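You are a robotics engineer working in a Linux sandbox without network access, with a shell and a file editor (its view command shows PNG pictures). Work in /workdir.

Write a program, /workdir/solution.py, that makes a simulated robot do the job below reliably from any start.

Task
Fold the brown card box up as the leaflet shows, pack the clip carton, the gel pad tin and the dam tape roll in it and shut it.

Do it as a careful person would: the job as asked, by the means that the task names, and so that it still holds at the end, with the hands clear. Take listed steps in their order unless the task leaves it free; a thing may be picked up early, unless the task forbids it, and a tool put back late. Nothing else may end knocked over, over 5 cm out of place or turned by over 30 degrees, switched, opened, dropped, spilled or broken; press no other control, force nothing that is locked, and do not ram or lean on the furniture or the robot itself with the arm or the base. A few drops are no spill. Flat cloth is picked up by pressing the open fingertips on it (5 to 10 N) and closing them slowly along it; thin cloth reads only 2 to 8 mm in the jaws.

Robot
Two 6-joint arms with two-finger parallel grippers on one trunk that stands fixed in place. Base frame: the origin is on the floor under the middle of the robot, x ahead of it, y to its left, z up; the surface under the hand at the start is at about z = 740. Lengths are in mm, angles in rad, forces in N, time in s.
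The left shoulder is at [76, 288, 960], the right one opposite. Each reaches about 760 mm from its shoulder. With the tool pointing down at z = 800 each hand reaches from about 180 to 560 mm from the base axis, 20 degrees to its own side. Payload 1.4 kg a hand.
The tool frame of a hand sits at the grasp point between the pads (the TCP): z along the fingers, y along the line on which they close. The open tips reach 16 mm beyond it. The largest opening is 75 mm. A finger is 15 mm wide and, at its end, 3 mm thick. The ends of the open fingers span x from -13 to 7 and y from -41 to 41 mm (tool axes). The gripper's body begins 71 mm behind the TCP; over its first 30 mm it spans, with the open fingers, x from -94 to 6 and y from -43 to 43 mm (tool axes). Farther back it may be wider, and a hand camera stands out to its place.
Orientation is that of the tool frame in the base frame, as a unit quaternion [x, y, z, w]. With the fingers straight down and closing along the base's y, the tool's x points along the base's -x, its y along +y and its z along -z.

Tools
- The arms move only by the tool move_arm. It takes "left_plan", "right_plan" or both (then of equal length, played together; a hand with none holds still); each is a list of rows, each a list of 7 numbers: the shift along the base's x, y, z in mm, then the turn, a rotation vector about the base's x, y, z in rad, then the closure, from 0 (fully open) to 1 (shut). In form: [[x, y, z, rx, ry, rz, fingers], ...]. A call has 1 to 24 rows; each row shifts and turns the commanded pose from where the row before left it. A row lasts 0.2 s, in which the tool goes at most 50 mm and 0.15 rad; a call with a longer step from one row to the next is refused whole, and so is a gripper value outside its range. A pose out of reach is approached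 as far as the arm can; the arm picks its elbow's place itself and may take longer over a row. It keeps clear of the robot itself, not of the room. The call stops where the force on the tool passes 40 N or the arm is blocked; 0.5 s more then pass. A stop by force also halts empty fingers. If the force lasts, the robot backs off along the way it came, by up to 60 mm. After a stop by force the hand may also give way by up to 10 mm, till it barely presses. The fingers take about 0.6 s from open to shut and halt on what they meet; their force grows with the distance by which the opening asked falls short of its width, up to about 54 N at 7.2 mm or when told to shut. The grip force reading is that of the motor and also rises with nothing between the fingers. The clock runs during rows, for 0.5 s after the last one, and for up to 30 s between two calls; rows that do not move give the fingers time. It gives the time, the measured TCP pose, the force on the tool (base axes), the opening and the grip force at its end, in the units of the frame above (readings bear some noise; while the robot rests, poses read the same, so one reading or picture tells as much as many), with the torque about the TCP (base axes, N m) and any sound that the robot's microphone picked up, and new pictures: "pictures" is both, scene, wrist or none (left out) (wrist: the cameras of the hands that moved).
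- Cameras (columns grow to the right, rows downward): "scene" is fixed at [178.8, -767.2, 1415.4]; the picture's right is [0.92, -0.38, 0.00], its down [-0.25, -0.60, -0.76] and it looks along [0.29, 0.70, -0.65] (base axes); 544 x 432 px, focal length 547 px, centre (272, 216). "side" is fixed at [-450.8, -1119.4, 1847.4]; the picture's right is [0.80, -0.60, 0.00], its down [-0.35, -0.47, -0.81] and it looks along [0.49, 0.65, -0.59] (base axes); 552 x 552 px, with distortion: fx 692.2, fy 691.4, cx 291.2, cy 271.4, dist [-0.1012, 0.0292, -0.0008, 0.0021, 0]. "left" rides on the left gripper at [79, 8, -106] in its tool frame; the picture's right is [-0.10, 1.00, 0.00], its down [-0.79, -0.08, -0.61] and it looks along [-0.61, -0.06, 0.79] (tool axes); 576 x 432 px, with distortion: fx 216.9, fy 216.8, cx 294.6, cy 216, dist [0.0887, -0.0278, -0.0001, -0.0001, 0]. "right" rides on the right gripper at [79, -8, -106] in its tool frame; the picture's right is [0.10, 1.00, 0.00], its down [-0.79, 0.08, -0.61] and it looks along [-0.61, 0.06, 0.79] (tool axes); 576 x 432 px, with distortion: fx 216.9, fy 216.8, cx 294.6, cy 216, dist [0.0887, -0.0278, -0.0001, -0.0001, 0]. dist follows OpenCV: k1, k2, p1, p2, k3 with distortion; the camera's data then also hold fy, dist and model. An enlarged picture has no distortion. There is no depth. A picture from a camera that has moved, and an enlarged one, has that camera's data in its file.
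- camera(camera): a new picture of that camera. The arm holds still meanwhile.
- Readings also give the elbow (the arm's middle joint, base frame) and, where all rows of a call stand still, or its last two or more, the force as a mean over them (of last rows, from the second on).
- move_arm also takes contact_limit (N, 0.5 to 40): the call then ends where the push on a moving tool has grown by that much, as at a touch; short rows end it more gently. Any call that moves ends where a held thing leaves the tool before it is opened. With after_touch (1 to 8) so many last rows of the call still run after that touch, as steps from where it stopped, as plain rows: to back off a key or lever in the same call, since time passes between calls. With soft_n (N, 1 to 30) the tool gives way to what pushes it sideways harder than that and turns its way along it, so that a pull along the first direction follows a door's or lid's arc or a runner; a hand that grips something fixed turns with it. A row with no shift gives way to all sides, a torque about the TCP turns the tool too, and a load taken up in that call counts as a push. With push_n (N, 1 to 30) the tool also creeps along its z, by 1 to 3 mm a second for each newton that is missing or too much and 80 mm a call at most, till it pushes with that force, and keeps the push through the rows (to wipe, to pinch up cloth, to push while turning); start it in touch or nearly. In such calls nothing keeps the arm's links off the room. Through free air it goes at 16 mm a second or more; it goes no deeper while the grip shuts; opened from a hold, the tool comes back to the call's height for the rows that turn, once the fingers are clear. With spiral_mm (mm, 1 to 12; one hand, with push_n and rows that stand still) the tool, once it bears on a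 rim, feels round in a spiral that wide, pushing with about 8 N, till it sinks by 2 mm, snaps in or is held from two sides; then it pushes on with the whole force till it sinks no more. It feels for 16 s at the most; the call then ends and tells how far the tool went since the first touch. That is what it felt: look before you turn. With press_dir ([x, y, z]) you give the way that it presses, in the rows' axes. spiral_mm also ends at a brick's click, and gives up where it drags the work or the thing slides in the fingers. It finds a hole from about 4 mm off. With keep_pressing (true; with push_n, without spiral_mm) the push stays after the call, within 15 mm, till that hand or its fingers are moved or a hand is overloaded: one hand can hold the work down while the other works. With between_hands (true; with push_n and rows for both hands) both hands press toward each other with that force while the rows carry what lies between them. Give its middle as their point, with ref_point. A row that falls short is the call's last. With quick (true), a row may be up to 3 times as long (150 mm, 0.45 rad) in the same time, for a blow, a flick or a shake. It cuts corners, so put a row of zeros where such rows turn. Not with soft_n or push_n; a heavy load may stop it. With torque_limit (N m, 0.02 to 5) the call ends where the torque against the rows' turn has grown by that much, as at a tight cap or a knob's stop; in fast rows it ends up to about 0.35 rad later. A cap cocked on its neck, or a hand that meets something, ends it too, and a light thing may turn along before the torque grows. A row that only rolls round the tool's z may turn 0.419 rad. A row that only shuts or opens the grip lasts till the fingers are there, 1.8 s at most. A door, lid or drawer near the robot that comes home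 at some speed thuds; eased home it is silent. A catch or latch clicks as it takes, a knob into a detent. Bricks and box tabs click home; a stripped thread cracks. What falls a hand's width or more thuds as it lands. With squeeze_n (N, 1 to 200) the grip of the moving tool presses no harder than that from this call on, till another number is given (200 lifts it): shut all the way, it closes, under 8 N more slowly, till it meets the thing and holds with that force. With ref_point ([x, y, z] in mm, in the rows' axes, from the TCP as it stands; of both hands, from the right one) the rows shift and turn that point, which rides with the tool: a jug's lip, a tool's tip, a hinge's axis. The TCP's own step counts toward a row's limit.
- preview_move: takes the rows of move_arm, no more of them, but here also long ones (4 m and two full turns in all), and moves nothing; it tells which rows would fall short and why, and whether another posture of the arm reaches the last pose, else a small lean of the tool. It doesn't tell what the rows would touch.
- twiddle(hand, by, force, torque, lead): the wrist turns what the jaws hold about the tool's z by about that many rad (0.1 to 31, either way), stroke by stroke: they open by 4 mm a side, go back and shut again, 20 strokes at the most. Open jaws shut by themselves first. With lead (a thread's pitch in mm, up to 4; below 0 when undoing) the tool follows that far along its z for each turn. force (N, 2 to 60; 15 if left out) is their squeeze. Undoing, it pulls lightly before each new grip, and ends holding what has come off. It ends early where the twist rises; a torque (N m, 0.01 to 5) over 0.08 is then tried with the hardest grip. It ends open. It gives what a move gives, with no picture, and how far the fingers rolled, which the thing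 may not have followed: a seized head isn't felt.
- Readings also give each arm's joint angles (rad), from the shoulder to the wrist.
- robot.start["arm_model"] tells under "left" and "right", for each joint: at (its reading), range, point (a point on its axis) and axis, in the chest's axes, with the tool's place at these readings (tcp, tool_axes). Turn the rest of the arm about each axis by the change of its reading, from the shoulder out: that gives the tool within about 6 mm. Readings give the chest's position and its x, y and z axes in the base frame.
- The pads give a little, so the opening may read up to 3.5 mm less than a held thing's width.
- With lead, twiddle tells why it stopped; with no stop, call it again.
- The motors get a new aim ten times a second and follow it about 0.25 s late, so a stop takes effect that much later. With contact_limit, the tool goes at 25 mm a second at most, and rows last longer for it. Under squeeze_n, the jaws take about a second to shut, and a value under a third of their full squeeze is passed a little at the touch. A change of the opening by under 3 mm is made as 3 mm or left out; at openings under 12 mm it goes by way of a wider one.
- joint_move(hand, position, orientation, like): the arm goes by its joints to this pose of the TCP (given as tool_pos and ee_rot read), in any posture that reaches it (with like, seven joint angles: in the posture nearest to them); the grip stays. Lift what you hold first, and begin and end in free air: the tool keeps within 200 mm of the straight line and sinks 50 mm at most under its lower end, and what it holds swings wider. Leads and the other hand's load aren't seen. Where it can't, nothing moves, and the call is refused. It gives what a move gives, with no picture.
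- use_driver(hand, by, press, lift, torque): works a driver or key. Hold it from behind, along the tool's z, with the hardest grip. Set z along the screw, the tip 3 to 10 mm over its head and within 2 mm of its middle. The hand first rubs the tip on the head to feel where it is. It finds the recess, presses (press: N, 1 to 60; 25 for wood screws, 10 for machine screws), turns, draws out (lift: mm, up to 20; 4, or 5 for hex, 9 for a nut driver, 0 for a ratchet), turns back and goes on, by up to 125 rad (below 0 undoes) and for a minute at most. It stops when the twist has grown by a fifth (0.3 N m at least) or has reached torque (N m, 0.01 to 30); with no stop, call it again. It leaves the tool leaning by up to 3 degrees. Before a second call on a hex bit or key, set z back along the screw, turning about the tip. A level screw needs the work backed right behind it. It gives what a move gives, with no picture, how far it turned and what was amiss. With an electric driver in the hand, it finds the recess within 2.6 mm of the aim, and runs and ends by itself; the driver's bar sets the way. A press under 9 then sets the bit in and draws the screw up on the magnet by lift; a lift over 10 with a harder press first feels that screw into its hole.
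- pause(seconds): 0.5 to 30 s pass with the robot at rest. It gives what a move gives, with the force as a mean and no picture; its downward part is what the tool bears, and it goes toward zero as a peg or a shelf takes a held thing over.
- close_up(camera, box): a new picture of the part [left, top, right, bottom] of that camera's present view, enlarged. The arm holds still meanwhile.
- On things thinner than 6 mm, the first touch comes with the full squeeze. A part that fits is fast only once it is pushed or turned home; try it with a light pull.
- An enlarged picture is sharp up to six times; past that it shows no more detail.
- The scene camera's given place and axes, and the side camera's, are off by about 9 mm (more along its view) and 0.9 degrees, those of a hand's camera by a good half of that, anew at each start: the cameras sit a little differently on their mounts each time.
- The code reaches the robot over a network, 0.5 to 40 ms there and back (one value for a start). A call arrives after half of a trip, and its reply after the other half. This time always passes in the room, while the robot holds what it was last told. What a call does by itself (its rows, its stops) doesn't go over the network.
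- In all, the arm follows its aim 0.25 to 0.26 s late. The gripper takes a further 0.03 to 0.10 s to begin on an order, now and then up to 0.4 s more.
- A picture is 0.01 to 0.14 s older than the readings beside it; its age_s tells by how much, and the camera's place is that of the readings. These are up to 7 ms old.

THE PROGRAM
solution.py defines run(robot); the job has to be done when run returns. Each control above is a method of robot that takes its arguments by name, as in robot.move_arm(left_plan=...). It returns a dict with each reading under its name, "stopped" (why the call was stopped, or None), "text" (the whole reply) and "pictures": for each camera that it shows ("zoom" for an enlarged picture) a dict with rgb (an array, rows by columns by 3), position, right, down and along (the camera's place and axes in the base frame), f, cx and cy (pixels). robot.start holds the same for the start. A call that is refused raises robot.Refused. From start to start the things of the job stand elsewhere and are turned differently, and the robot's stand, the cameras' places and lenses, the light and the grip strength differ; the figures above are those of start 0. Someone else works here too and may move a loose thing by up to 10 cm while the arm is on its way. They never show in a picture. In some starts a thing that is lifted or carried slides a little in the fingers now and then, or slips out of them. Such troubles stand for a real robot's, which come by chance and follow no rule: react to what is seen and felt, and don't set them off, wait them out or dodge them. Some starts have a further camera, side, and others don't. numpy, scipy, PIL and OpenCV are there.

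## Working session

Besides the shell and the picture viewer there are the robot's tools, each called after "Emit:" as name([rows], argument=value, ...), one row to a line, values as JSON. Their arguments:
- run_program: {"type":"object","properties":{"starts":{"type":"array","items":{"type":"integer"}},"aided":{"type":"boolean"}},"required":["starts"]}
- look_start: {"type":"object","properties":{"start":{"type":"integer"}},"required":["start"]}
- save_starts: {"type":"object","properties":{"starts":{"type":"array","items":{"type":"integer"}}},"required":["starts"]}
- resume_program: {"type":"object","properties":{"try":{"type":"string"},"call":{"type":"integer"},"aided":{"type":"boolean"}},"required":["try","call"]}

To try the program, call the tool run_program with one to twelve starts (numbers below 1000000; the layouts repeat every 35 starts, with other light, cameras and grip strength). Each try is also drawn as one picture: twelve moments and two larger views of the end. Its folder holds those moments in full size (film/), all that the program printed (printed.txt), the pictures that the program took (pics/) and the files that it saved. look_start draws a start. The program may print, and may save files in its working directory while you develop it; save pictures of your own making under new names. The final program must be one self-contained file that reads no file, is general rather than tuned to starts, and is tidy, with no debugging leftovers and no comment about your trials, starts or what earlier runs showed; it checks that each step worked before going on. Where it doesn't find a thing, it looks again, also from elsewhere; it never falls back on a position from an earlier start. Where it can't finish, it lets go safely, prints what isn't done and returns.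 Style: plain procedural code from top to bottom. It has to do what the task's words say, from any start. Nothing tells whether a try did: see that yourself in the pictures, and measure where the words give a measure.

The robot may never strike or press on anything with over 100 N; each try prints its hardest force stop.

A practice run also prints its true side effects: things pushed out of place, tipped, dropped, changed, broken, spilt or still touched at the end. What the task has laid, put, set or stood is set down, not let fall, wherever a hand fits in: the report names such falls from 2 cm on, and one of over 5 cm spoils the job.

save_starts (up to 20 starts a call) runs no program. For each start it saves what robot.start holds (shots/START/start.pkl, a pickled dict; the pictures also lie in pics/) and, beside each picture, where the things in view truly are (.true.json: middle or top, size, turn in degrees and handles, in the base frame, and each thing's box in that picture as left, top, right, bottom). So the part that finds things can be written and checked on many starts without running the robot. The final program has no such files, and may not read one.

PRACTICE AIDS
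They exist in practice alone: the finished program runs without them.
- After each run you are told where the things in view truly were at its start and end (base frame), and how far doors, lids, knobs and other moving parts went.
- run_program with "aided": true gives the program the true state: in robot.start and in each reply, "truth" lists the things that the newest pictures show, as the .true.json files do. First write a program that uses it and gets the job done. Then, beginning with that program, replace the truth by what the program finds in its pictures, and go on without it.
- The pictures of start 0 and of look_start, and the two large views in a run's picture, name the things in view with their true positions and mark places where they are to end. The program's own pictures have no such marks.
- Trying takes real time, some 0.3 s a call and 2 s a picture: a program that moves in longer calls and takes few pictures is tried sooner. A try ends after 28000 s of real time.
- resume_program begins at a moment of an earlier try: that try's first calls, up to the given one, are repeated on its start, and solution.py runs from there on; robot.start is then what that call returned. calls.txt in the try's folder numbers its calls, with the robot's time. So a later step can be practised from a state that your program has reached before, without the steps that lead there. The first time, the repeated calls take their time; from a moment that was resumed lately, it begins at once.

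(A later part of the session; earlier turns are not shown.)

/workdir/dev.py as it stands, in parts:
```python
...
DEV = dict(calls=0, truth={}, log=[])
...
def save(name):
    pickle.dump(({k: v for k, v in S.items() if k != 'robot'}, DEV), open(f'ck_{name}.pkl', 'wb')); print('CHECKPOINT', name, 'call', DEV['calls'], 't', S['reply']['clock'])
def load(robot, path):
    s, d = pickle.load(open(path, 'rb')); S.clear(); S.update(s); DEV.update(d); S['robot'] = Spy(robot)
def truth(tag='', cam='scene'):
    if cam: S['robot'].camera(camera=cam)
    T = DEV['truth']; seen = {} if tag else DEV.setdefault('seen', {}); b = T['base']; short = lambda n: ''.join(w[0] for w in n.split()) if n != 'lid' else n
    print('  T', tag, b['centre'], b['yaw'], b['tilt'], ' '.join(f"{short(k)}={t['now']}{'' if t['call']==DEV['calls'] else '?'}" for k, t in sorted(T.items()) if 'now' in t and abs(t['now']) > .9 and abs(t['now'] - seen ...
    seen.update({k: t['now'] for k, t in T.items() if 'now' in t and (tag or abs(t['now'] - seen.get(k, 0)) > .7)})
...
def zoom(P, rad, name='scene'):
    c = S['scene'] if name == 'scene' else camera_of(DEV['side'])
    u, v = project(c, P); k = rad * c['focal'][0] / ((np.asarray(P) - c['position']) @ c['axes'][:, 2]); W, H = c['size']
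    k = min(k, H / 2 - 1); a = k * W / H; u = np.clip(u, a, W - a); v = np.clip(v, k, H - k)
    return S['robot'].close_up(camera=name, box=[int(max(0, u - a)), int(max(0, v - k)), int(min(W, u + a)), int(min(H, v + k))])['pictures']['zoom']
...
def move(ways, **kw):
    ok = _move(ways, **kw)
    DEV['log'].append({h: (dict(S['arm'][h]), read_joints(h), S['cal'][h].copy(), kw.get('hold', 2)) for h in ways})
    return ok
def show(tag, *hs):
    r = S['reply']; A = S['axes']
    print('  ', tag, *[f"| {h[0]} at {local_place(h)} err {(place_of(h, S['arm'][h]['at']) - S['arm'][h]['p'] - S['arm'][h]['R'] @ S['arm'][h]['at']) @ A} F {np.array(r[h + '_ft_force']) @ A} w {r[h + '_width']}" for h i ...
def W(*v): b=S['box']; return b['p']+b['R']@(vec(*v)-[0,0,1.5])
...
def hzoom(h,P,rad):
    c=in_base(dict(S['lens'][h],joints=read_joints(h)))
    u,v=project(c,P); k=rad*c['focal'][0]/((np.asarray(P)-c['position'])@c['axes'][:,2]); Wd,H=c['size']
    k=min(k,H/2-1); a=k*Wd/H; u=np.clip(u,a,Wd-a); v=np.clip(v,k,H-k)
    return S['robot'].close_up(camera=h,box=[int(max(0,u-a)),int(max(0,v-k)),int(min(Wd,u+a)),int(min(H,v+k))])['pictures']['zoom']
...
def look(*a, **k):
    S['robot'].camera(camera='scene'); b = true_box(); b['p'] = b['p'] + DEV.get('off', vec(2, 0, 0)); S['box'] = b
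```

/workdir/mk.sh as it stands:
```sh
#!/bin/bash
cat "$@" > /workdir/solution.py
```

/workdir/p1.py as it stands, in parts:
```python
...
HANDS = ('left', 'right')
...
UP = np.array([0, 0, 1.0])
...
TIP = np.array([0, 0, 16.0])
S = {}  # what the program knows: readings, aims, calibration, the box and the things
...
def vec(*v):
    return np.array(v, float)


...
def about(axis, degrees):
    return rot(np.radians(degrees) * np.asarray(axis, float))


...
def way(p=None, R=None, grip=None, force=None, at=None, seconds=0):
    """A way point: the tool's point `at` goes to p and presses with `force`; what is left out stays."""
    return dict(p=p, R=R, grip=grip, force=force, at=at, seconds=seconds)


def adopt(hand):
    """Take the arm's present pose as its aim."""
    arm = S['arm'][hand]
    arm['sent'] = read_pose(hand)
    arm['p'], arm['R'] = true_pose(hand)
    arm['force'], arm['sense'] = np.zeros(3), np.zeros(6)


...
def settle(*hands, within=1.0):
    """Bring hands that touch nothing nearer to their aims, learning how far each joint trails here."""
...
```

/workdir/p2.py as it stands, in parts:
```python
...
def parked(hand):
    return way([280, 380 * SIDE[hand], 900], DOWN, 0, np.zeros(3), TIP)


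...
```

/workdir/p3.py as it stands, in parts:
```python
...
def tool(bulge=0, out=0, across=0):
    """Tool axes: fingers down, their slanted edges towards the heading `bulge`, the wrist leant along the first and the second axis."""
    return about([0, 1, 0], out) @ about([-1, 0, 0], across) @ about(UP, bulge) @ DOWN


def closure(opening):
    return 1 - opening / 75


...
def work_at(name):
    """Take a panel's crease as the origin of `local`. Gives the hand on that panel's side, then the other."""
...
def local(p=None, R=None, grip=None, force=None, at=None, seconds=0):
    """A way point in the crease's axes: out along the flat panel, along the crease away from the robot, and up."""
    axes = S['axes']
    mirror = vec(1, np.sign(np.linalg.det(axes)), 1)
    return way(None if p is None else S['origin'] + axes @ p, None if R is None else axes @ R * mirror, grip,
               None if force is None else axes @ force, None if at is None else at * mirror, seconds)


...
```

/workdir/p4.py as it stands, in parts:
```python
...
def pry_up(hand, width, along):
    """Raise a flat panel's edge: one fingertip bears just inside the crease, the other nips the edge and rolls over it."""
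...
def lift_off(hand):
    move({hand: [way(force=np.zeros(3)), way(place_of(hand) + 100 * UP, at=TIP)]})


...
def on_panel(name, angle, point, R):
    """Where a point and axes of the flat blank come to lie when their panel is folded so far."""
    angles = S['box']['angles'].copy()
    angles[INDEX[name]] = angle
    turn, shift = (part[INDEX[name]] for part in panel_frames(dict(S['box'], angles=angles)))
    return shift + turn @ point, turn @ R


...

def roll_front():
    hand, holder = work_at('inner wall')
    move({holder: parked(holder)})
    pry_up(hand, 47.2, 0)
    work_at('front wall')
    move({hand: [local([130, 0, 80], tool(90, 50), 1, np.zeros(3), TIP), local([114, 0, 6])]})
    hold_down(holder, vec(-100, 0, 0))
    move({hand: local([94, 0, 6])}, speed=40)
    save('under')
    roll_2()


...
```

View /workdir/start0/pics/000_scene.png

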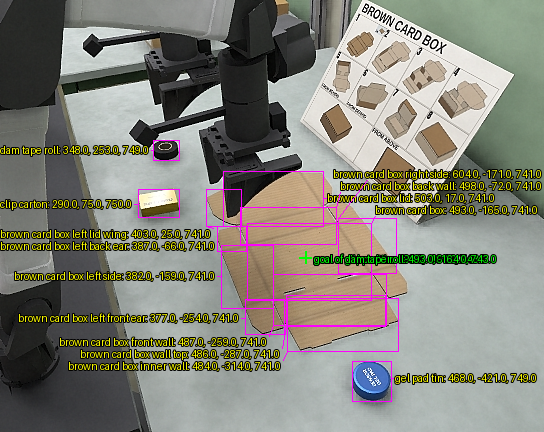

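```bash
cd /workdir && python - <<'E'
s=open('p4.py').read()
i=s.index('def roll_front():')
s=s[:i]+'''def hold_side(hand):
    """Take the near side wall by its faces, hold it upright and press the box down by it."""
    box = S['box']
    s = -np.sign(box['R'][0, 0])
    R = box['R'] @ about([0, -s, 0], 2) @ tool(-90, 0, 30)
    p = box['p'] + box['R'] @ [86.5 * s, 14, 26]
    move({hand: [way(p + 3 * s * box['R'][:, 0] - 75 * R[:, 2], R, closure(36), np.zeros(3), TIP * 0), way(p + 3 * s * box['R'][:, 0])]})
    settle(hand)
    move({hand: way(p, grip=1)}, hold=4)
    move({hand: way(force=-10 * UP)})


def roll_front():
    hand, holder = work_at('inner wall')
    move({holder: parked(holder)})
    pry_up(hand, 47.2, 0)
    work_at('front wall')
    move({hand: [local([130, 0, 80], tool(90, 50), 1, np.zeros(3), TIP), local([114, 0, 6])]})
    hold_side(holder)
    truth('held', cam=hand)
    move({hand: local([94, 0, 6])}, speed=40)
    save('under')
    roll_2()


def roll_2():
    hand, holder = work_at('front wall')

    def fork(x, z, lean, opening, fx, fz):
        R = tool(90, lean)
        return local([x, 0, z], R, closure(opening), vec(fx, 0, fz), vec(0, -np.sign(R[0, 1]) * opening / 2, 16))

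    for state in ((85, 29, 50, 0, -1, 1), (72, 50, 50, 0, -1, 1), (46, 76, 50, 0, -1, 1), (12, 88, 45, 20, -2, 0), (-20, 84, 35, 45, -2, -1),
                  (-34, 72, 22, 60, -2, -2), (-39, 55, 10, 60, 0, -3), (-37, 38, 3, 56, 1, -3), (-30, 24, 0, 42, 2, -3)):
        move({hand: fork(*state)}, speed=40)
        show(state[:2], hand); truth(cam=hand)
    save('rolled')
    R = tool(90)
    move({hand: local([-3.5, 0, 18], R, at=TIP, grip=closure(20), force=-2 * UP)}, speed=30); show('down', hand); truth(cam=hand)
    move({hand: local(grip=1, force=np.zeros(3))}, hold=8); show('pinch', hand); truth(cam=hand)
    move({hand: [local(grip=closure(30), force=np.zeros(3), seconds=0.8), local([-3.5, 0, 110])]}); truth('free', cam=hand)
    move({holder: [way(grip=closure(30), force=np.zeros(3), seconds=0.8), way(S['arm'][holder]['p'] - 80 * S['arm'][holder]['R'][:, 2])]})
'''
open('p4.py','w').write(s)
E
cat > x4.py <<'E'
def run(robot):
    load(robot,'/workdir/runs/041_start12/ck_ears.pkl')
    roll_front()
    move({h:parked(h) for h in HANDS}); look()
    truth('front'); zoom(W(0,0,20),150); save('front')
E
./mk.sh p1.py p2.py p3.py p4.py dev.py x4.py; python dry.py -v; grep -n "^14[4-8]" runs/041_start12/calls.txt | cut -c1-150
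```

```text
dry ok
144:144 363.4 s move_arm
145:145 363.4 s camera
146:146 363.4 s camera   line 859 ['l m=0.43 x=173'] gap=632 [array([280., 380., 916.])]
   line 735 ['r m=0.56 x=180'] gap=413 [array([ 365., -145.,  765.])]
   line 737 ['r m=0.85 x=227'] gap=428 [array([ 365., -145.,  758.])]
   line 738 ['r m=0.85 x=227'] gap=429 [array([ 365., -145.,  758.])]
   line 739 ['r m=0.63 x=226'] gap=308 [array([ 365., -127.,  775.])]
   line 740 ['r m=0.72 x=226'] gap=318 [array([ 365., -135.,  770.])]
   line 741 ['r m=0.97 x=226'] gap=354 [array([ 365., -140.,  772.])]
   line 742 ['r m=0.71 x=226'] gap=346 [array([ 365., -140.,  850.])]
   line 862 ['r m=0.66 x=229'] gap=371 [array([ 366., -191.,  758.])]
   line 851 ['l m=0.47 x=168'] gap=190 [array([272.,  16., 768.])]
   line 853 ['l m=0.85 x=215'] gap=189 [array([275.,  16., 768.])]
   line 854 ['l m=0.85 x=215'] gap=189 [array([275.,  16., 768.])]
   line 865 ['r m=0.65 x=260'] gap=171 [array([ 365., -171.,  758.])]
   line 879 ['r m=0.65 x=260'] gap=157 [array([ 365., -162.,  781.])]
   line 879 ['r m=0.65 x=260'] gap=141 [array([ 365., -149.,  802.])]
   line 879 ['r m=0.66 x=259'] gap=116 [array([ 364., -123.,  828.])]
   line 879 ['r m=0.69 x=258'] gap=94 [array([364., -95., 834.])]
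   line 879 ['r m=0.81 x=258'] gap=77 [array([363., -73., 826.])]
   line 879 ['r m=0.96 x=257'] gap=67 [array([363., -65., 817.])]
   line 879 ['r m=0.82 x=256'] gap=37 [array([363., -58., 807.])]
   line 879 ['r m=0.75 x=256'] gap=20 [array([363., -57., 794.])]
   line 879 ['r m=0.74 x=256'] gap=12 [array([363., -56., 782.])]
   line 883 ['r m=0.75 x=256'] gap=15 [array([363., -61., 776.])]
   line 884 ['r m=0.76 x=256'] gap=18 [array([363., -61., 776.])]
   line 885 ['r m=0.47 x=256'] gap=18 [array([363., -61., 868.])]
   line 886 ['l m=0.82 x=215'] gap=48 [array([276.,  56., 837.])]
   line 955 ['l m=0.43 x=168', 'r m=0.48 x=173'] gap=95 [array([280., 380., 916.]), array([ 280., -380.,  916.])]
```

Emit:
resume_program(try="041_start12", call=146, aided=true)

```text
start 12: the program ran to its end; ended at 429 s after 46 calls; force stops 0; side effects: none; picture: runs/045_start12/film.png
truly, at the start (base frame, mm): brown card box middle [316.0, -39.0, 741.0], turned -86.0 degrees; clip carton middle [433.0, -305.0, 750.0], turned 31.0 degrees; brown card box inside top [318.0, -39.0, 743.0], turned -86.0 degrees; gel pad tin middle [323.0, -341.0, 749.0], turned -97.0 degrees; dam tape roll middle [405.0, 160.0, 749.0], turned -166.0 degrees; brown card box left side middle [308.0, 72.0, 741.0], turned to 0.0 degrees (shut 90.0, open 0.0); brown card box left front ear middle [214.0, 65.0, 741.0], turned to -0.0 degrees (shut 90.0, open 0.0); brown card box front wall middle [223.0, -46.0, 741.0], turned to -0.0 degrees (shut 90.0, open 0.0); brown card box wall top middle [195.0, -48.0, 741.0], turned to -0.0 degrees (shut 90.0, open 0.0); brown card box inner wall middle [168.0, -50.0, 741.0], turned to -0.0 degrees (shut 90.0, open 0.0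); brown card box left back ear middle [401.0, 78.0, 741.0], turned to 0.0 degrees (shut 90.0, open 0.0); brown card box back wall middle [410.0, -33.0, 741.0], turned to -0.0 degrees (shut 90.0, open 0.0); brown card box right side middle [324.0, -150.0, 741.0], turned to 0.0 degrees (shut 90.0, open 0.0); brown card box right front ear middle [229.0, -157.0, 741.0], turned to -0.0 degrees (shut 90.0, open 0.0); brown card box left lid wing middle [494.0, 74.0, 741.0], turned to 0.0 degrees (shut 90.0, open 0.0); brown card box right back ear middle [417.0, -143.0, 741.0], turned to 0.0 degrees (shut 90.0, open 0.0)
truly, at the end (base frame, mm): brown card box middle [359.0, 4.0, 741.0], turned 1.0 degrees; clip carton middle [433.0, -305.0, 750.0], turned 31.0 degrees; brown card box inside top [359.0, 6.0, 743.0], turned 1.0 degrees; gel pad tin middle [323.0, -341.0, 749.0], turned -97.0 degrees; dam tape roll middle [233.0, 257.0, 749.0], turned 83.0 degrees; brown card box lid flap middle [353.0, 270.0, 742.0], turned to 0.0 degrees (shut 90.0, open 0.0); brown card box left lid wing middle [255.0, 187.0, 742.0], turned to 0.3 degrees (shut 90.0, open 0.0); brown card box lid middle [355.0, 186.0, 742.0], turned to -0.0 degrees (shut 90.0, open 0.0); brown card box inner wall middle [363.0, -143.0, 752.0], turned to 9.3 degrees (shut 90.0, open 0.0); brown card box right lid wing middle [455.0, 192.0, 742.0], turned to 0.3 degrees (shut 90.0, open 0.0); brown card box wall top middle [362.0, -117.0, 743.0], turned to 12.2 degrees (shut 90.0, open 0.0); brown card box left back ear middle [295.0, 72.0, 769.0], turned to 82.6 degrees (shut 90.0, open 0.0); brown card box back wall middle [357.0, 98.0, 742.0], turned to 0.0 degrees (shut 90.0, open 0.0); brown card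 box left front ear middle [300.0, -66.0, 769.0], turned to 83.2 degrees (shut 90.0, open 0.0); brown card box front wall middle [362.0, -90.0, 742.0], turned to 0.5 degrees (shut 90.0, open 0.0); brown card box right back ear middle [421.0, 77.0, 769.0], turned to 78.6 degrees (shut 90.0, open 0.0)
truly, parts that move: brown card box left side turns from 90 (shut) to 0 (open) degrees: 0 at the start, 0 to 92 on the way, 82.8 at the end; brown card box left front ear turns from 90 (shut) to 0 (open) degrees: -0 at the start, -0 to 83.4 on the way, 83.2 at the end; brown card box front wall turns from 90 (shut) to 0 (open) degrees: -0 at the start, -0.1 to 8.5 on the way, 0.5 at the end; brown card box wall top turns from 90 (shut) to 0 (open) degrees: -0 at the start, -0.2 to 22.4 on the way, 12.2 at the end; brown card box inner wall turns from 90 (shut) to 0 (open) degrees: -0 at the start, -0 to 28 on the way, 9.3 at the end; brown card box left back ear turns from 90 (shut) to 0 (open) degrees: 0 at the start, 0 to 82.8 on the way, 82.6 at the end; brown card box back wall turns from 90 (shut) to 0 (open) degrees: -0 at the start, -1.3 to 0.1 on the way, 0 at the end; brown card box right side turns from 90 (shut) to 0 (open) degrees: 0 at the start, 0 to 82.6 on the way, 82.3 at the end
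  T held [356.0, 3.0, 741.0] 1.0 0 iw=6.8 lbe=82.6 lfe=83.0 ls=92.0 lid=1.0? rbe=78.6 rfe=81.7 rs=82.4
CHECKPOINT under call 163 t 401.4
   (85, 29) | r at [93.6  2.  28. ] err [ 8.6  2.  -1. ] F [ 7.1  6.  -1.7] w 0.0 gap 166
  T  [356.0, 5.0, 741.0] 2.0 0 fw=2.1 iw=21.5 lbe=82.6 lfe=83.0 ls=91.9 lid=1.0? rbe=78.6 rfe=81.7 rs=82.4 wt=10.6
   (72, 50) | r at [78.4  2.4 49.1] err [ 6.4  2.4 -0.9] F [ 6.1  6.1 -1.9] w 0.0 gap 149
  T  [356.0, 5.0, 741.0] 2.0 0 fw=8.5 iw=28.0 wt=22.4
   (46, 76) | r at [41.9  0.3 76.6] err [-4.1  0.3  0.6] F [ 0.6  3.5 -2.2] w 0.0 gap 114
  T  [356.0, 5.0, 741.0] 1.0 0 iw=9.3 wt=12.2
   (12, 88) | r at [ 5.2 -1.2 93.1] err [-6.8 -1.2  5.1] F [ 1.3 -0.3 -2.6] w 20.0 gap 88
  T  [356.0, 5.0, 741.0] 1.0 0 
   (-20, 84) | r at [-25.5  -2.   86.4] err [-5.5 -2.   2.4] F [ 2.5 -5.7 -0.3] w 44.6 gap 73
  T  [356.0, 5.0, 741.0] 1.0 0 
   (-34, 72) | r at [-39.1  -2.7  71.1] err [-5.1 -2.7 -0.9] F [ 4.1 -6.1  0.8] w 59.7 gap 64
  T  [356.0, 5.0, 741.0] 1.0 0 
   (-39, 55) | r at [-32.5  -5.4  48.2] err [ 6.5 -5.4 -6.8] F [ 4.  -5.6  0.2] w 59.7 gap 40
  T  [356.0, 5.0, 741.0] 1.0 0 
   (-37, 38) | r at [-26.4  -5.5  31. ] err [10.6 -5.5 -7. ] F [ 4.7 -6.3  0.9] w 56.7 gap 26
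  T  [356.0, 5.0, 741.0] 1.0 0 
   (-30, 24) | r at [-13.6  -8.1  16.6] err [16.4 -8.1 -7.4] F [ 3.  -4.9  2.3] w 41.9 gap 23
  T  [356.0, 5.0, 741.0] 1.0 0 
CHECKPOINT rolled call 181 t 416.4
   down | r at [ 2.   1.7 12.7] err [ 5.5  1.7 -5.3] F [-1.8  0.5  2.2] w 20.2 gap 22
  T  [356.0, 5.0, 741.0] 1.0 0 
   pinch | r at [ 1.8  1.9 12.7] err [ 5.3  1.9 -5.3] F [-2.7  3.4  3.2] w 0.0 gap 22
  T  [356.0, 5.0, 741.0] 1.0 0 rfe=86.4
  T free [356.0, 4.0, 741.0] 1.0 0 iw=9.3 lbe=82.6 lfe=83.4 ls=92.0 lid=1.0? rbe=78.6 rfe=83.3 rs=82.4 wt=12.2
  T front [359.0, 4.0, 741.0] 1.0 0 iw=9.3 lbe=82.6 lfe=83.2 ls=82.8? rbe=78.6 rfe=83.2? rs=82.3? wt=12.2
CHECKPOINT front call 192 t 428.6
```

```bash
cd /workdir && python - <<'E'
s=open('p4.py').read()
i=s.index('def hold_side(hand):'); j=s.index('def roll_front():')
s=s[:i]+'''def on_side(angle, grip=None, force=None, back=0):
    """The way point of a hand that holds the near side wall by its faces at this angle."""
    s = -np.sign(S['box']['R'][0, 0])
    p, R = on_panel('right side' if s > 0 else 'left side', angle, vec(112.5 * s, 14, 0), about([0, s, 0], 90) @ tool(-90, 0, 30))
    return way(p - back * R[:, 2], R, grip, force, np.zeros(3))


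'''+s[j:]
s=s.replace('''    hold_side(holder)
''','''    move({holder: [on_side(82, closure(36), np.zeros(3), 75), on_side(82)]})
    settle(holder)
    move({holder: way(grip=1)}, hold=4)
    move({holder: way(force=-10 * UP)})
''')
s=s.replace('''        move({hand: fork(*state)}, speed=40)
        show(state[:2], hand); truth(cam=hand)
''','''        move({hand: fork(*state)}, speed=40)
        if state[0] == 12: move({holder: on_side(90.5)})
        show(state[:2], hand); truth(cam=hand)
''')
open('p4.py','w').write(s)
E
./mk.sh p1.py p2.py p3.py p4.py dev.py x4.py; python dry.py
```

```text
dry ok
```

Emit:
resume_program(try="041_start12", call=146, aided=true)

```text
start 12: the program ran to its end; ended at 435 s after 51 calls; force stops 0; side effects: none; picture: runs/046_start12/film.png
truly, at the start (base frame, mm): brown card box middle [316.0, -39.0, 741.0], turned -86.0 degrees; clip carton middle [433.0, -305.0, 750.0], turned 31.0 degrees; brown card box inside top [318.0, -39.0, 743.0], turned -86.0 degrees; gel pad tin middle [323.0, -341.0, 749.0], turned -97.0 degrees; dam tape roll middle [405.0, 160.0, 749.0], turned -166.0 degrees; brown card box left side middle [308.0, 72.0, 741.0], turned to 0.0 degrees (shut 90.0, open 0.0); brown card box left front ear middle [214.0, 65.0, 741.0], turned to -0.0 degrees (shut 90.0, open 0.0); brown card box front wall middle [223.0, -46.0, 741.0], turned to -0.0 degrees (shut 90.0, open 0.0); brown card box wall top middle [195.0, -48.0, 741.0], turned to -0.0 degrees (shut 90.0, open 0.0); brown card box inner wall middle [168.0, -50.0, 741.0], turned to -0.0 degrees (shut 90.0, open 0.0); brown card box left back ear middle [401.0, 78.0, 741.0], turned to 0.0 degrees (shut 90.0, open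 0.0); brown card box back wall middle [410.0, -33.0, 741.0], turned to -0.0 degrees (shut 90.0, open 0.0); brown card box right side middle [324.0, -150.0, 741.0], turned to 0.0 degrees (shut 90.0, open 0.0); brown card box right front ear middle [229.0, -157.0, 741.0], turned to -0.0 degrees (shut 90.0, open 0.0); brown card box left lid wing middle [494.0, 74.0, 741.0], turned to 0.0 degrees (shut 90.0, open 0.0); brown card box right back ear middle [417.0, -143.0, 741.0], turned to 0.0 degrees (shut 90.0, open 0.0)
truly, at the end (base frame, mm): brown card box middle [362.0, 7.0, 741.0], turned 2.0 degrees; clip carton middle [433.0, -305.0, 750.0], turned 31.0 degrees; brown card box inside top [361.0, 9.0, 743.0], turned 2.0 degrees; gel pad tin middle [323.0, -341.0, 749.0], turned -97.0 degrees; dam tape roll middle [231.0, 260.0, 749.0], turned 80.0 degrees; brown card box lid flap middle [352.0, 273.0, 742.0], turned to 0.0 degrees (shut 90.0, open 0.0); brown card box left lid wing middle [254.0, 189.0, 742.0], turned to 0.7 degrees (shut 90.0, open 0.0); brown card box lid middle [355.0, 189.0, 742.0], turned to -0.1 degrees (shut 90.0, open 0.0); brown card box right lid wing middle [455.0, 196.0, 742.0], turned to 0.3 degrees (shut 90.0, open 0.0); brown card box wall top middle [365.0, -93.0, 782.0], turned to 52.8 degrees (shut 90.0, open 0.0); brown card box inner wall middle [365.0, -74.0, 802.0], turned to 33.2 degrees (shut 90.0, open 0.0); brown card box back wall middle [358.0, 101.0, 742.0], turned to 0.0 degrees (shut 90.0, open 0.0); brown card box left back ear middle [297.0, 74.0, 769.0], turned to 82.5 degrees (shut 90.0, open 0.0); brown card box left front ear middle [303.0, -64.0, 769.0], turned to 83.3 degrees (shut 90.0, open 0.0);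 brown card box front wall middle [365.0, -78.0, 760.0], turned to 50.0 degrees (shut 90.0, open 0.0); brown card box right back ear middle [422.0, 81.0, 769.0], turned to 78.6 degrees (shut 90.0, open 0.0)
truly, parts that move: brown card box left side turns from 90 (shut) to 0 (open) degrees: 0 at the start, 0 to 90.8 on the way, 82.8 at the end; brown card box left front ear turns from 90 (shut) to 0 (open) degrees: -0 at the start, -0 to 90.1 on the way, 83.3 at the end; brown card box front wall turns from 90 (shut) to 0 (open) degrees: -0 at the start, -0.1 to 90.6 on the way, 50 at the end; brown card box wall top turns from 90 (shut) to 0 (open) degrees: -0 at the start, -0 to 98 on the way, 52.8 at the end; brown card box inner wall turns from 90 (shut) to 0 (open) degrees: -0 at the start, -0 to 65.1 on the way, 33.2 at the end; brown card box left back ear turns from 90 (shut) to 0 (open) degrees: 0 at the start, 0 to 82.8 on the way, 82.5 at the end; brown card box back wall turns from 90 (shut) to 0 (open) degrees: -0 at the start, -1.3 to 0.3 on the way, 0 at the end; brown card box right side turns from 90 (shut) to 0 (open) degrees: 0 at the start, 0 to 90.1 on the way, 82.5 at the end
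  T held [358.0, 6.0, 742.0] 1.0 0 iw=6.6 lbe=82.5 lfe=82.9 ls=81.6 lid=1.0? rbe=78.6 rfe=83.0 rs=82.5
CHECKPOINT under call 167 t 405.8
   (85, 29) | r at [88.9  0.7 29.5] err [3.9 0.7 0.5] F [ 5.9  4.7 -2.5] w 0.0 gap 168
  T  [358.0, 10.0, 741.0] 3.0 0 fw=7.0 iw=17.6 lbe=82.5 lfe=82.9 ls=81.5 lid=1.0? rbe=78.6 rfe=83.0 rs=82.5 wt=7.8
   (72, 50) | r at [73.5 -1.7 48.4] err [ 1.5 -1.7 -1.6] F [ 3.6  5.  -4.2] w 0.0 gap 151
  T  [358.0, 10.0, 742.0] 3.0 0 fw=18.7 iw=20.8 wt=10.8
   (46, 76) | r at [45.7 -1.4 75.2] err [-0.3 -1.4 -0.8] F [ 2.3  3.6 -3.4] w 0.0 gap 125
  T  [358.0, 10.0, 742.0] 3.0 0 fw=45.4 iw=18.1 wt=9.0
   (12, 88) | r at [ 8.4  1.3 91.1] err [-3.6  1.3  3.1] F [ 2.1 -1.1 -3.7] w 20.0 gap 94
  T  [358.0, 10.0, 742.0] 3.0 0 fw=72.2 iw=17.1 lfe=88.8 ls=90.7 rfe=85.9 rs=81.4 wt=7.9
   (-20, 84) | r at [-23.2  -2.9  89.6] err [-3.2 -2.9  5.6] F [ 2.6 -5.9  1.5] w 45.1 gap 75
  T  [358.0, 10.0, 741.0] 3.0 0 fw=90.5 iw=18.1 lfe=90.0 rfe=91.0 wt=9.0
   (-34, 72) | r at [-41.2  -2.6  79.4] err [-7.2 -2.6  7.4] F [ 4.3 -6.3  3.4] w 59.9 gap 66
  T  [358.0, 10.0, 741.0] 3.0 0 iw=26.1 rfe=93.0 wt=26.7
   (-39, 55) | r at [-49.9  -1.9  61.4] err [-10.9  -1.9   6.4] F [ 3.1 -6.6  4.4] w 60.2 gap 34
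  T  [358.0, 10.0, 741.0] 3.0 0 iw=27.4 rfe=96.8 wt=49.9
   (-37, 38) | r at [-45.2  -1.8  41.4] err [-8.2 -1.8  3.4] F [ 2.1 -5.6  4.4] w 57.2 gap 17
  T  [358.0, 10.0, 741.0] 3.0 0 fw=85.2 iw=28.9 rfe=89.1 rs=87.4 wt=78.8
   (-30, 24) | r at [-36.6  -1.5  29.2] err [-6.6 -1.5  5.2] F [ 2.1 -5.4  5. ] w 42.1 gap 10
  T  [358.0, 9.0, 741.0] 2.0 0 fw=86.3 iw=38.7 rs=89.7 wt=88.3
CHECKPOINT rolled call 186 t 422.2
   down | r at [-10.1  -0.4  24.7] err [-6.6 -0.4  6.7] F [-3.1  0.6  7. ] w 20.5 gap 15
  T  [359.0, 8.0, 741.0] 2.0 0 fw=89.9 iw=55.5 wt=98.0
   pinch | r at [-8.8 -0.3 24.3] err [-5.3 -0.3  6.3] F [-1.8  0.5  7.2] w 16.7 gap 16
  T  [359.0, 8.0, 741.0] 2.0 0 fw=89.0 iw=65.1 wt=94.6
  T free [359.0, 8.0, 741.0] 2.0 0 fw=50.4 iw=33.2 lbe=82.5 lfe=87.8 ls=90.7 lid=1.0? rbe=78.6 rfe=83.3 rs=82.6 wt=52.8
  T front [362.0, 7.0, 741.0] 2.0 0 fw=50.0 iw=33.2 lbe=82.5 lfe=83.3 ls=82.8? rbe=78.6 rfe=83.2? rs=82.5? wt=52.8
CHECKPOINT front call 197 t 434.8
```

```bash
cd /workdir && python - <<'E'
s=open('p4.py').read()
i=s.index("    R = tool(90)\n    move({hand: local([-3.5, 0, 18]")
s=s[:i]+'''    roll_3()


def roll_3():
    hand, holder = work_at('front wall')
    R = tool(90)
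    move({hand: local([-8, 0, 12], R, at=TIP, grip=closure(36), force=vec(1, 0, -4))}, speed=30); show('down', hand); truth(cam=hand)
    move({hand: local([-6, 0, 4], grip=closure(26), force=vec(1, 0, -5))}, speed=30); show('down', hand); truth(cam=hand)
    move({hand: local([-3.5, 0, 4], grip=1, force=-3 * UP)}, hold=8); show('pinch', hand); truth(cam=hand); print(S['reply']['text'][:900])
    move({hand: [local(grip=closure(30), force=np.zeros(3), seconds=0.8), local([-3.5, 0, 110])]}); truth('free', cam=hand)
    move({holder: [way(grip=closure(30), force=np.zeros(3), seconds=0.8), way(S['arm'][holder]['p'] - 80 * S['arm'][holder]['R'][:, 2])]})
'''
open('p4.py','w').write(s)
E
cat > x4.py <<'E'
def run(robot):
    load(robot,'/workdir/runs/046_start12/ck_rolled.pkl')
    roll_3()
    move({h:parked(h) for h in HANDS}); look()
    truth('front'); zoom(W(0,0,20),150); save('front')
E
./mk.sh p1.py p2.py p3.py p4.py dev.py x4.py; python dry.py
```

```text
dry ok
```

Emit:
resume_program(try="046_start12", call=186, aided=true)

```text
start 12: the program ran to its end; ended at 436 s after 13 calls; force stops 0; side effects: none; picture: runs/047_start12/film.png
truly, at the start (base frame, mm): brown card box middle [316.0, -39.0, 741.0], turned -86.0 degrees; clip carton middle [433.0, -305.0, 750.0], turned 31.0 degrees; brown card box inside top [318.0, -39.0, 743.0], turned -86.0 degrees; gel pad tin middle [323.0, -341.0, 749.0], turned -97.0 degrees; dam tape roll middle [405.0, 160.0, 749.0], turned -166.0 degrees; brown card box left side middle [308.0, 72.0, 741.0], turned to 0.0 degrees (shut 90.0, open 0.0); brown card box left front ear middle [214.0, 65.0, 741.0], turned to -0.0 degrees (shut 90.0, open 0.0); brown card box front wall middle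 [223.0, -46.0, 741.0], turned to -0.0 degrees (shut 90.0, open 0.0); brown card box wall top middle [195.0, -48.0, 741.0], turned to -0.0 degrees (shut 90.0, open 0.0); brown card box inner wall middle [168.0, -50.0, 741.0], turned to -0.0 degrees (shut 90.0, open 0.0); brown card box left back ear middle [401.0, 78.0, 741.0], turned to 0.0 degrees (shut 90.0, open 0.0); brown card box back wall middle [410.0, -33.0, 741.0], turned to -0.0 degrees (shut 90.0, open 0.0); brown card box right side middle [324.0, -150.0, 741.0], turned to 0.0 degrees (shut 90.0, open 0.0); brown card box right front ear middle [229.0, -157.0, 741.0], turned to -0.0 degrees (shut 90.0, open 0.0); brown card box left lid wing middle [494.0, 74.0, 741.0], turned to 0.0 degrees (shut 90.0, open 0.0); brown card box right back ear middle [417.0, -143.0, 741.0], turned to 0.0 degrees (shut 90.0, open 0.0)
truly, at the end (base frame, mm): brown card box middle [362.0, 7.0, 741.0], turned 2.0 degrees; clip carton middle [433.0, -305.0, 750.0], turned 31.0 degrees; brown card box inside top [362.0, 8.0, 743.0], turned 2.0 degrees; gel pad tin middle [323.0, -341.0, 749.0], turned -97.0 degrees; dam tape roll middle [231.0, 260.0, 749.0], turned 80.0 degrees; brown card box lid flap middle [352.0, 273.0, 742.0], turned to 0.0 degrees (shut 90.0, open 0.0); brown card box left lid wing middle [255.0, 188.0, 742.0], turned to 0.9 degrees (shut 90.0, open 0.0); brown card box lid middle [355.0, 189.0, 742.0], turned to -0.1 degrees (shut 90.0, open 0.0); brown card box right lid wing middle [456.0, 195.0, 742.0], turned to 0.3 degrees (shut 90.0, open 0.0); brown card box wall top middle [366.0, -93.0, 783.0], turned to 51.8 degrees (shut 90.0, open 0.0); brown card box back wall middle [359.0, 100.0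, 742.0], turned to 0.1 degrees (shut 90.0, open 0.0); brown card box left back ear middle [297.0, 74.0, 769.0], turned to 82.4 degrees (shut 90.0, open 0.0); brown card box inner wall middle [365.0, -69.0, 794.0], turned to 58.9 degrees (shut 90.0, open 0.0); brown card box left front ear middle [304.0, -65.0, 769.0], turned to 83.3 degrees (shut 90.0, open 0.0); brown card box front wall middle [365.0, -78.0, 761.0], turned to 50.5 degrees (shut 90.0, open 0.0); brown card box right back ear middle [422.0, 80.0, 769.0], turned to 78.6 degrees (shut 90.0, open 0.0)
truly, parts that move: brown card box left side turns from 90 (shut) to 0 (open) degrees: 0 at the start, 0 to 90.8 on the way, 82.8 at the end; brown card box left front ear turns from 90 (shut) to 0 (open) degrees: -0 at the start, -0 to 90.1 on the way, 83.3 at the end; brown card box front wall turns from 90 (shut) to 0 (open) degrees: -0 at the start, -0.1 to 90.6 on the way, 50.5 at the end; brown card box wall top turns from 90 (shut) to 0 (open) degrees: -0 at the start, -0 to 97.4 on the way, 51.8 at the end; brown card box inner wall turns from 90 (shut) to 0 (open) degrees: -0 at the start, -0 to 108.6 on the way, 58.9 at the end; brown card box left back ear turns from 90 (shut) to 0 (open) degrees: 0 at the start, 0 to 82.8 on the way, 82.4 at the end; brown card box back wall turns from 90 (shut) to 0 (open) degrees: -0 at the start, -1.3 to 0.3 on the way, 0.1 at the end; brown card box right side turns from 90 (shut) to 0 (open) degrees: 0 at the start, 0 to 90 on the way, 82.5 at the end
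   down | r at [-14.6  -0.8  11.5] err [-6.6 -0.8 -0.5] F [-3.3 -0.5  5.7] w 36.2 gap 10
  T  [358.0, 8.0, 741.0] 2.0 0 fw=88.5 iw=50.0 wt=97.4
   down | r at [-12.7   0.3   4.7] err [-6.7  0.3  0.7] F [-3.  -1.3  6.9] w 25.9 gap 14
  T  [358.0, 8.0, 741.0] 2.0 0 iw=61.9
   pinch | r at [-4.6  0.9  5.6] err [-1.1  0.9  1.6] F [-3.6  3.4  1.5] w 8.4 gap 19
  T  [359.0, 7.0, 741.0] 2.0 0 fw=89.9 iw=108.6 rs=88.4 wt=71.7
clock: 427.5
left_tool_pos: [274.8, 18.0, 764.3]
left_ee_rot: [0.683, 0.684, -0.194, 0.163]
left_ft_force: [-3.1, 1.6, 11.4]
left_mean force: [-2.52, 2.29, 11.67]
left_wrist_torque: [-0.1, -0.13, 0.07]
left_width: 1.9
left_grasp_force: 58.7
left_joint angles: [0.82, 0.473, 0.0, 2.224, 0.084, 1.197, -0.679]
left_elbow: [156.0, 197.0, 1194.9]
right_tool_pos: [360.2, -57.1, 764.9]
right_ee_rot: [-0.043, 0.999, 0.009, 0.001]
right_ft_force: [3.3, 3.7, 1.5]
right_mean force: [3.91, 4.01, 2.06]
right_wrist_torque: [-0.2, 0.17, 0.0]
right_width: 8.4
right_grasp_force: 59.2
right_joint angles: [0.616, 0.803, 0.0, 1.588, 0.742, 1.557, 0.531]
right_elbow: [231.0, -178.9, 1142.8]
right joints allow a turn about the tool's z of: [0.873, -1.222]
chest position: [0.1, -0.0, 960.1]
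chest axes: [[1.0, 0.0, 0.0001], [0.0, 1.0, -0.0001], [-0.0001, 0.0001, 1.0]]
  T free [359.0, 7.0, 741.0] 2.0 0 fw=50.8 iw=59.0 lbe=82.4 lfe=87.6 ls=90.5 lid=1.0? rbe=78.6 rfe=83.3 rs=82.6 wt=51.9
  T front [362.0, 7.0, 741.0] 2.0 0 fw=50.5 iw=58.9 lbe=82.4 lfe=83.3 ls=82.8? rbe=78.6 rfe=83.2? rs=82.5? wt=51.8
CHECKPOINT front call 199 t 435.8
```

```bash
cd /workdir && cat > x4.py <<'E'
def run(robot):
    load(robot,'/workdir/runs/046_start12/ck_rolled.pkl')
    hand, holder = work_at('front wall')
    R = tool(90)
    move({hand: local([-8, 0, 12], R, at=TIP, grip=closure(36), force=vec(1, 0, -4))}, speed=30)
    move({hand: local([-6, 0, 8], grip=closure(26), force=vec(1, 0, -5))}, speed=30); show('down', hand); truth(cam=hand)
    move({hand: local([-3.5, 0, 9], grip=1, force=-1 * UP)}, hold=8); show('pinch', hand); truth(cam=hand)
    save('pinched')
    for n in (25,14,8,5):
        move({hand: way()}, hold=8, squeeze_n=n); show(n, hand); print(S['reply'][hand+'_grasp_force']); truth(cam=hand)
    move({hand: local([-3.5, 0, 2],force=-10*UP)}, speed=10, hold=8); show('drag', hand); truth(cam=hand)
    hzoom(hand,W(48,-62,2),30); hzoom(hand,W(-48,-62,2),30)
    move({hand: [local(grip=closure(30), force=np.zeros(3), seconds=0.8), local([-3.5, 0, 110])]}, squeeze_n=200); truth('free', cam=hand)
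E
./mk.sh p1.py p2.py p3.py p4.py dev.py x4.py; python dry.py
```

```text
dry ok
```

Emit:
resume_program(try="046_start12", call=186, aided=true)

```text
start 12: the program ran to its end; ended at 442 s after 19 calls; force stops 0; side effects: kit box left side is still touched; picture: runs/048_start12/film.png
truly, at the start (base frame, mm): brown card box middle [316.0, -39.0, 741.0], turned -86.0 degrees; clip carton middle [433.0, -305.0, 750.0], turned 31.0 degrees; brown card box inside top [318.0, -39.0, 743.0], turned -86.0 degrees; gel pad tin middle [323.0, -341.0, 749.0], turned -97.0 degrees; dam tape roll middle [405.0, 160.0, 749.0], turned -166.0 degrees; brown card box left side middle [308.0, 72.0, 741.0], turned to 0.0 degrees (shut 90.0, open 0.0); brown card box left front ear middle [214.0, 65.0, 741.0], turned to -0.0 degrees (shut 90.0, open 0.0); brown card box front wall middle [223.0, -46.0, 741.0], turned to -0.0 degrees (shut 90.0, open 0.0); brown card box wall top middle [195.0, -48.0, 741.0], turned to -0.0 degrees (shut 90.0, open 0.0); brown card box inner wall middle [168.0, -50.0, 741.0], turned to -0.0 degrees (shut 90.0, open 0.0); brown card box left back ear middle [401.0, 78.0, 741.0], turned to 0.0 degrees (shut 90.0, open 0.0); brown card box back wall middle [410.0, -33.0, 741.0], turned to -0.0 degrees (shut 90.0, open 0.0); brown card box right side middle [324.0, -150.0, 741.0], turned to 0.0 degrees (shut 90.0, open 0.0); brown card box right front ear middle [229.0, -157.0, 741.0], turned to -0.0 degrees (shut 90.0, open 0.0); brown card box left lid wing middle [494.0, 74.0, 741.0], turned to 0.0 degrees (shut 90.0, open 0.0); brown card box right back ear middle [417.0, -143.0, 741.0], turned to 0.0 degrees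 (shut 90.0, open 0.0)
truly, at the end (base frame, mm): brown card box middle [359.0, 6.0, 741.0], turned 2.0 degrees; clip carton middle [433.0, -305.0, 750.0], turned 31.0 degrees; brown card box inside top [359.0, 8.0, 743.0], turned 2.0 degrees; gel pad tin middle [323.0, -341.0, 749.0], turned -97.0 degrees; dam tape roll middle [231.0, 260.0, 749.0], turned 80.0 degrees; brown card box left side middle [273.0, 4.0, 766.0], turned to 90.7 degrees (shut 90.0, open 0.0); brown card box left back ear middle [298.0, 74.0, 766.0], turned to 82.4 degrees (shut 90.0, open 0.0); brown card box wall top middle [361.0, -60.0, 791.0], turned to 79.2 degrees (shut 90.0, open 0.0); brown card box left front ear middle [304.0, -61.0, 766.0], turned to 89.6 degrees (shut 90.0, open 0.0); brown card box inner wall middle [361.0, -56.0, 768.0], turned to 99.8 degrees (shut 90.0, open 0.0); brown card box front wall middle [361.0, -63.0, 766.0], turned to 89.5 degrees (shut 90.0, open 0.0); brown card box right front ear middle [419.0, -58.0, 767.0], turned to 89.6 degrees (shut 90.0, open 0.0); brown card box back wall middle [356.0, 100.0, 742.0], turned to 0.1 degrees (shut 90.0, open 0.0); brown card box right side middle [446.0, 9.0, 766.0], turned to 88.7 degrees (shut 90.0, open 0.0); brown card box right back ear middle [417.0, 79.0, 767.0], turned to 78.6 degrees (shut 90.0, open 0.0); brown card box left lid wing middle [253.0, 188.0, 742.0], turned to 0.3 degrees (shut 90.0, open 0.0)
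truly, parts that move: brown card box left side turns from 90 (shut) to 0 (open) degrees: 0 at the start, 0 to 90.8 on the way, 90.7 at the end; brown card box left front ear turns from 90 (shut) to 0 (open) degrees: -0 at the start, -0 to 89.6 on the way, 89.6 at the end; brown card box front wall turns from 90 (shut) to 0 (open) degrees: -0 at the start, -0 to 90 on the way, 89.5 at the end; brown card box wall top turns from 90 (shut) to 0 (open) degrees: -0 at the start, -0 to 97.4 on the way, 79.2 at the end; brown card box inner wall turns from 90 (shut) to 0 (open) degrees: -0 at the start, -0 to 109.5 on the way, 99.8 at the end; brown card box left back ear turns from 90 (shut) to 0 (open) degrees: 0 at the start, 0 to 82.5 on the way, 82.4 at the end; brown card box back wall turns from 90 (shut) to 0 (open) degrees: -0 at the start, -0 to 0.1 on the way, 0.1 at the end; brown card box right side turns from 90 (shut) to 0 (open) degrees: 0 at the start, 0 to 90 on the way, 88.7 at the end
   down | r at [-12.   -0.5   4.8] err [-6.  -0.5 -3.2] F [-2.2 -0.2  5.2] w 26.5 gap 15
  T  [358.0, 8.0, 741.0] 2.0 0 fw=88.8 iw=61.6 wt=97.3
   pinch | r at [-4.4 -0.2  6.3] err [-0.9 -0.2 -2.7] F [-1.5  0.8 -2.1] w 8.4 gap 19
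  T  [359.0, 7.0, 742.0] 2.0 0 fw=90.0 iw=109.5 rs=88.3 wt=70.7
CHECKPOINT pinched call 191 t 427.2
   25 | r at [-4.1  0.2  6.4] err [-0.6  0.2 -2.6] F [-2.2  2.6 -1.8] w 8.6 gap 20
25.4
  T  [359.0, 7.0, 742.0] 2.0 0 
   14 | r at [-4.2 -0.1  6.4] err [-0.7 -0.1 -2.6] F [-2.2  0.7 -1.5] w 8.9 gap 19
14.0
  T  [359.0, 7.0, 742.0] 2.0 0 
   8 | r at [-4.   0.3  6.4] err [-0.5  0.3 -2.6] F [-3.5  3.  -1.4] w 9.2 gap 19
7.2
  T  [359.0, 7.0, 742.0] 2.0 0 
   5 | r at [-4.   0.3  6.4] err [-0.5  0.3 -2.6] F [-3.2  1.8 -2.2] w 9.2 gap 19
7.0
  T  [359.0, 7.0, 742.0] 2.0 0 
   drag | r at [-3.7 -0.4  0.1] err [-0.2 -0.4 -1.9] F [ 1.2 -0.7 11.8] w 9.2 gap 21
  T  [359.0, 6.0, 741.0] 2.0 0 iw=100.8 wt=79.6
  T free [359.0, 6.0, 741.0] 2.0 0 fw=89.5 iw=99.8 lbe=82.4 lfe=89.6 ls=90.7 lid=1.0? rbe=78.6 rfe=89.6 rs=88.7 wt=79.2
```

```bash
cd /workdir && cat > x4.py <<'E'
def run(robot):
    load(robot,'/workdir/runs/048_start12/ck_pinched.pkl')
    DEV['calls']=210
    hand, holder = work_at('front wall')
    S['reply']=robot.start; adopt(hand); S['arm'][hand]['grip']=closure(30); S['arm'][hand]['at']=TIP
    R = tool(90)
    move({hand: [local([-3.5, 0, 75], tool(0), 1, at=TIP), local([-3.5,0,54])]}); settle(hand)
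    move({hand: local([-3.5,0,50])}, speed=20)
    for f in (3,8,14,22,30):
        move({hand: way(force=-f*UP)}, hold=4); show(f, hand); truth(cam=hand); print([l for l in S['reply']['text'].split('\\n') if 'ound' in l or 'lick' in l], [k for k in S['reply'] if 'left' not in k and 'right' not in k])
    lift_off(hand); truth('free', cam=hand)
    move({holder: [way(grip=closure(30), force=np.zeros(3), seconds=0.8), way(S['arm'][holder]['p'] - 80 * S['arm'][holder]['R'][:, 2])]})
    move({h:parked(h) for h in HANDS}); look()
    truth('front'); zoom(W(0,0,20),130); zoom(W(0,0,20),130,'side'); save('front')
E
sed -i 's/\\\\n/\\n/' x4.py; ./mk.sh p1.py p2.py p3.py p4.py dev.py x4.py; tail -3 runs/048_start12/calls.txt
```

```text
203 439.8 s close_up
204 442.3 s move_arm
205 442.3 s camera
```

Emit:
resume_program(try="048_start12", call=205, aided=true)

```text
start 12: the program crashed; ended at 442 s after 0 calls; force stops 0; side effects: kit box left side is still touched; picture: runs/049_start12/film.png
truly, at the start (base frame, mm): brown card box middle [316.0, -39.0, 741.0], turned -86.0 degrees; clip carton middle [433.0, -305.0, 750.0], turned 31.0 degrees; brown card box inside top [318.0, -39.0, 743.0], turned -86.0 degrees; gel pad tin middle [323.0, -341.0, 749.0], turned -97.0 degrees; dam tape roll middle [405.0, 160.0, 749.0], turned -166.0 degrees; brown card box left side middle [308.0, 72.0, 741.0], turned to 0.0 degrees (shut 90.0, open 0.0); brown card box left front ear middle [214.0, 65.0, 741.0], turned to -0.0 degrees (shut 90.0, open 0.0); brown card box front wall middle [223.0, -46.0, 741.0], turned to -0.0 degrees (shut 90.0, open 0.0); brown card box wall top middle [195.0, -48.0, 741.0], turned to -0.0 degrees (shut 90.0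, open 0.0); brown card box inner wall middle [168.0, -50.0, 741.0], turned to -0.0 degrees (shut 90.0, open 0.0); brown card box left back ear middle [401.0, 78.0, 741.0], turned to 0.0 degrees (shut 90.0, open 0.0); brown card box back wall middle [410.0, -33.0, 741.0], turned to -0.0 degrees (shut 90.0, open 0.0); brown card box right side middle [324.0, -150.0, 741.0], turned to 0.0 degrees (shut 90.0, open 0.0); brown card box right front ear middle [229.0, -157.0, 741.0], turned to -0.0 degrees (shut 90.0, open 0.0); brown card box left lid wing middle [494.0, 74.0, 741.0], turned to 0.0 degrees (shut 90.0, open 0.0); brown card box right back ear middle [417.0, -143.0, 741.0], turned to 0.0 degrees (shut 90.0, open 0.0)
truly, at the end (base frame, mm): brown card box middle [359.0, 6.0, 741.0], turned 2.0 degrees; clip carton middle [433.0, -305.0, 750.0], turned 31.0 degrees; brown card box inside top [359.0, 8.0, 743.0], turned 2.0 degrees; gel pad tin middle [323.0, -341.0, 749.0], turned -97.0 degrees; dam tape roll middle [231.0, 260.0, 749.0], turned 80.0 degrees; brown card box left side middle [273.0, 4.0, 766.0], turned to 90.7 degrees (shut 90.0, open 0.0); brown card box left back ear middle [298.0, 74.0, 766.0], turned to 82.4 degrees (shut 90.0, open 0.0); brown card box wall top middle [361.0, -60.0, 791.0], turned to 79.2 degrees (shut 90.0, open 0.0); brown card box left front ear middle [304.0, -61.0, 766.0], turned to 89.6 degrees (shut 90.0, open 0.0); brown card box inner wall middle [361.0, -56.0, 768.0], turned to 99.8 degrees (shut 90.0, open 0.0); brown card box front wall middle [361.0, -63.0, 766.0], turned to 89.5 degrees (shut 90.0, open 0.0); brown card box right front ear middle [419.0, -58.0, 767.0], turned to 89.6 degrees (shut 90.0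, open 0.0); brown card box back wall middle [356.0, 100.0, 742.0], turned to 0.1 degrees (shut 90.0, open 0.0); brown card box right side middle [446.0, 9.0, 766.0], turned to 88.7 degrees (shut 90.0, open 0.0); brown card box right back ear middle [417.0, 79.0, 767.0], turned to 78.6 degrees (shut 90.0, open 0.0); brown card box left lid wing middle [253.0, 188.0, 742.0], turned to 0.3 degrees (shut 90.0, open 0.0)
truly, parts that move: brown card box left side turns from 90 (shut) to 0 (open) degrees: 0 at the start, 0 to 90.8 on the way, 90.7 at the end; brown card box left front ear turns from 90 (shut) to 0 (open) degrees: -0 at the start, -0 to 89.6 on the way, 89.6 at the end; brown card box front wall turns from 90 (shut) to 0 (open) degrees: -0 at the start, -0 to 90 on the way, 89.5 at the end; brown card box wall top turns from 90 (shut) to 0 (open) degrees: -0 at the start, -0 to 97.4 on the way, 79.2 at the end; brown card box inner wall turns from 90 (shut) to 0 (open) degrees: -0 at the start, -0 to 109.5 on the way, 99.8 at the end; brown card box left back ear turns from 90 (shut) to 0 (open) degrees: 0 at the start, 0 to 82.5 on the way, 82.4 at the end; brown card box back wall turns from 90 (shut) to 0 (open) degrees: -0 at the start, -0 to 0.1 on the way, 0.1 at the end; brown card box right side turns from 90 (shut) to 0 (open) degrees: 0 at the start, 0 to 90 on the way, 88.7 at the end
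Traceback (most recent call last):
  File "solution.py", line 963, in run
    move({hand: [local([-3.5, 0, 75], tool(0), 1, at=TIP), local([-3.5,0,54])]}); settle(hand)
    ~~~~^^^^^^^^^^^^^^^^^^^^^^^^^^^^^^^^^^^^^^^^^^^^^^^^^^^^^^^^^^^^^^^^^^^^^^^^
  File "solution.py", line 935, in move
    ok = _move(ways, **kw)
  File "solution.py", line 218, in move
    plan = {h: aims(h, path) for h, path in sample(ways, speed, turn).items()}
               ~~~~^^^^^^^^^
  File "solution.py", line 206, in aims
    raise Trouble(f'the {hand} hand does not reach {np.round(state["p"])}')
<run_path>.Trouble: the right hand does not reach [363. -61. 832.]
```

```bash
cd /workdir && sed -i 's/tool(0), 1, at/tool(160), 1, at/' x4.py; ./mk.sh p1.py p2.py p3.py p4.py dev.py x4.py
```

```text
(no output)
```

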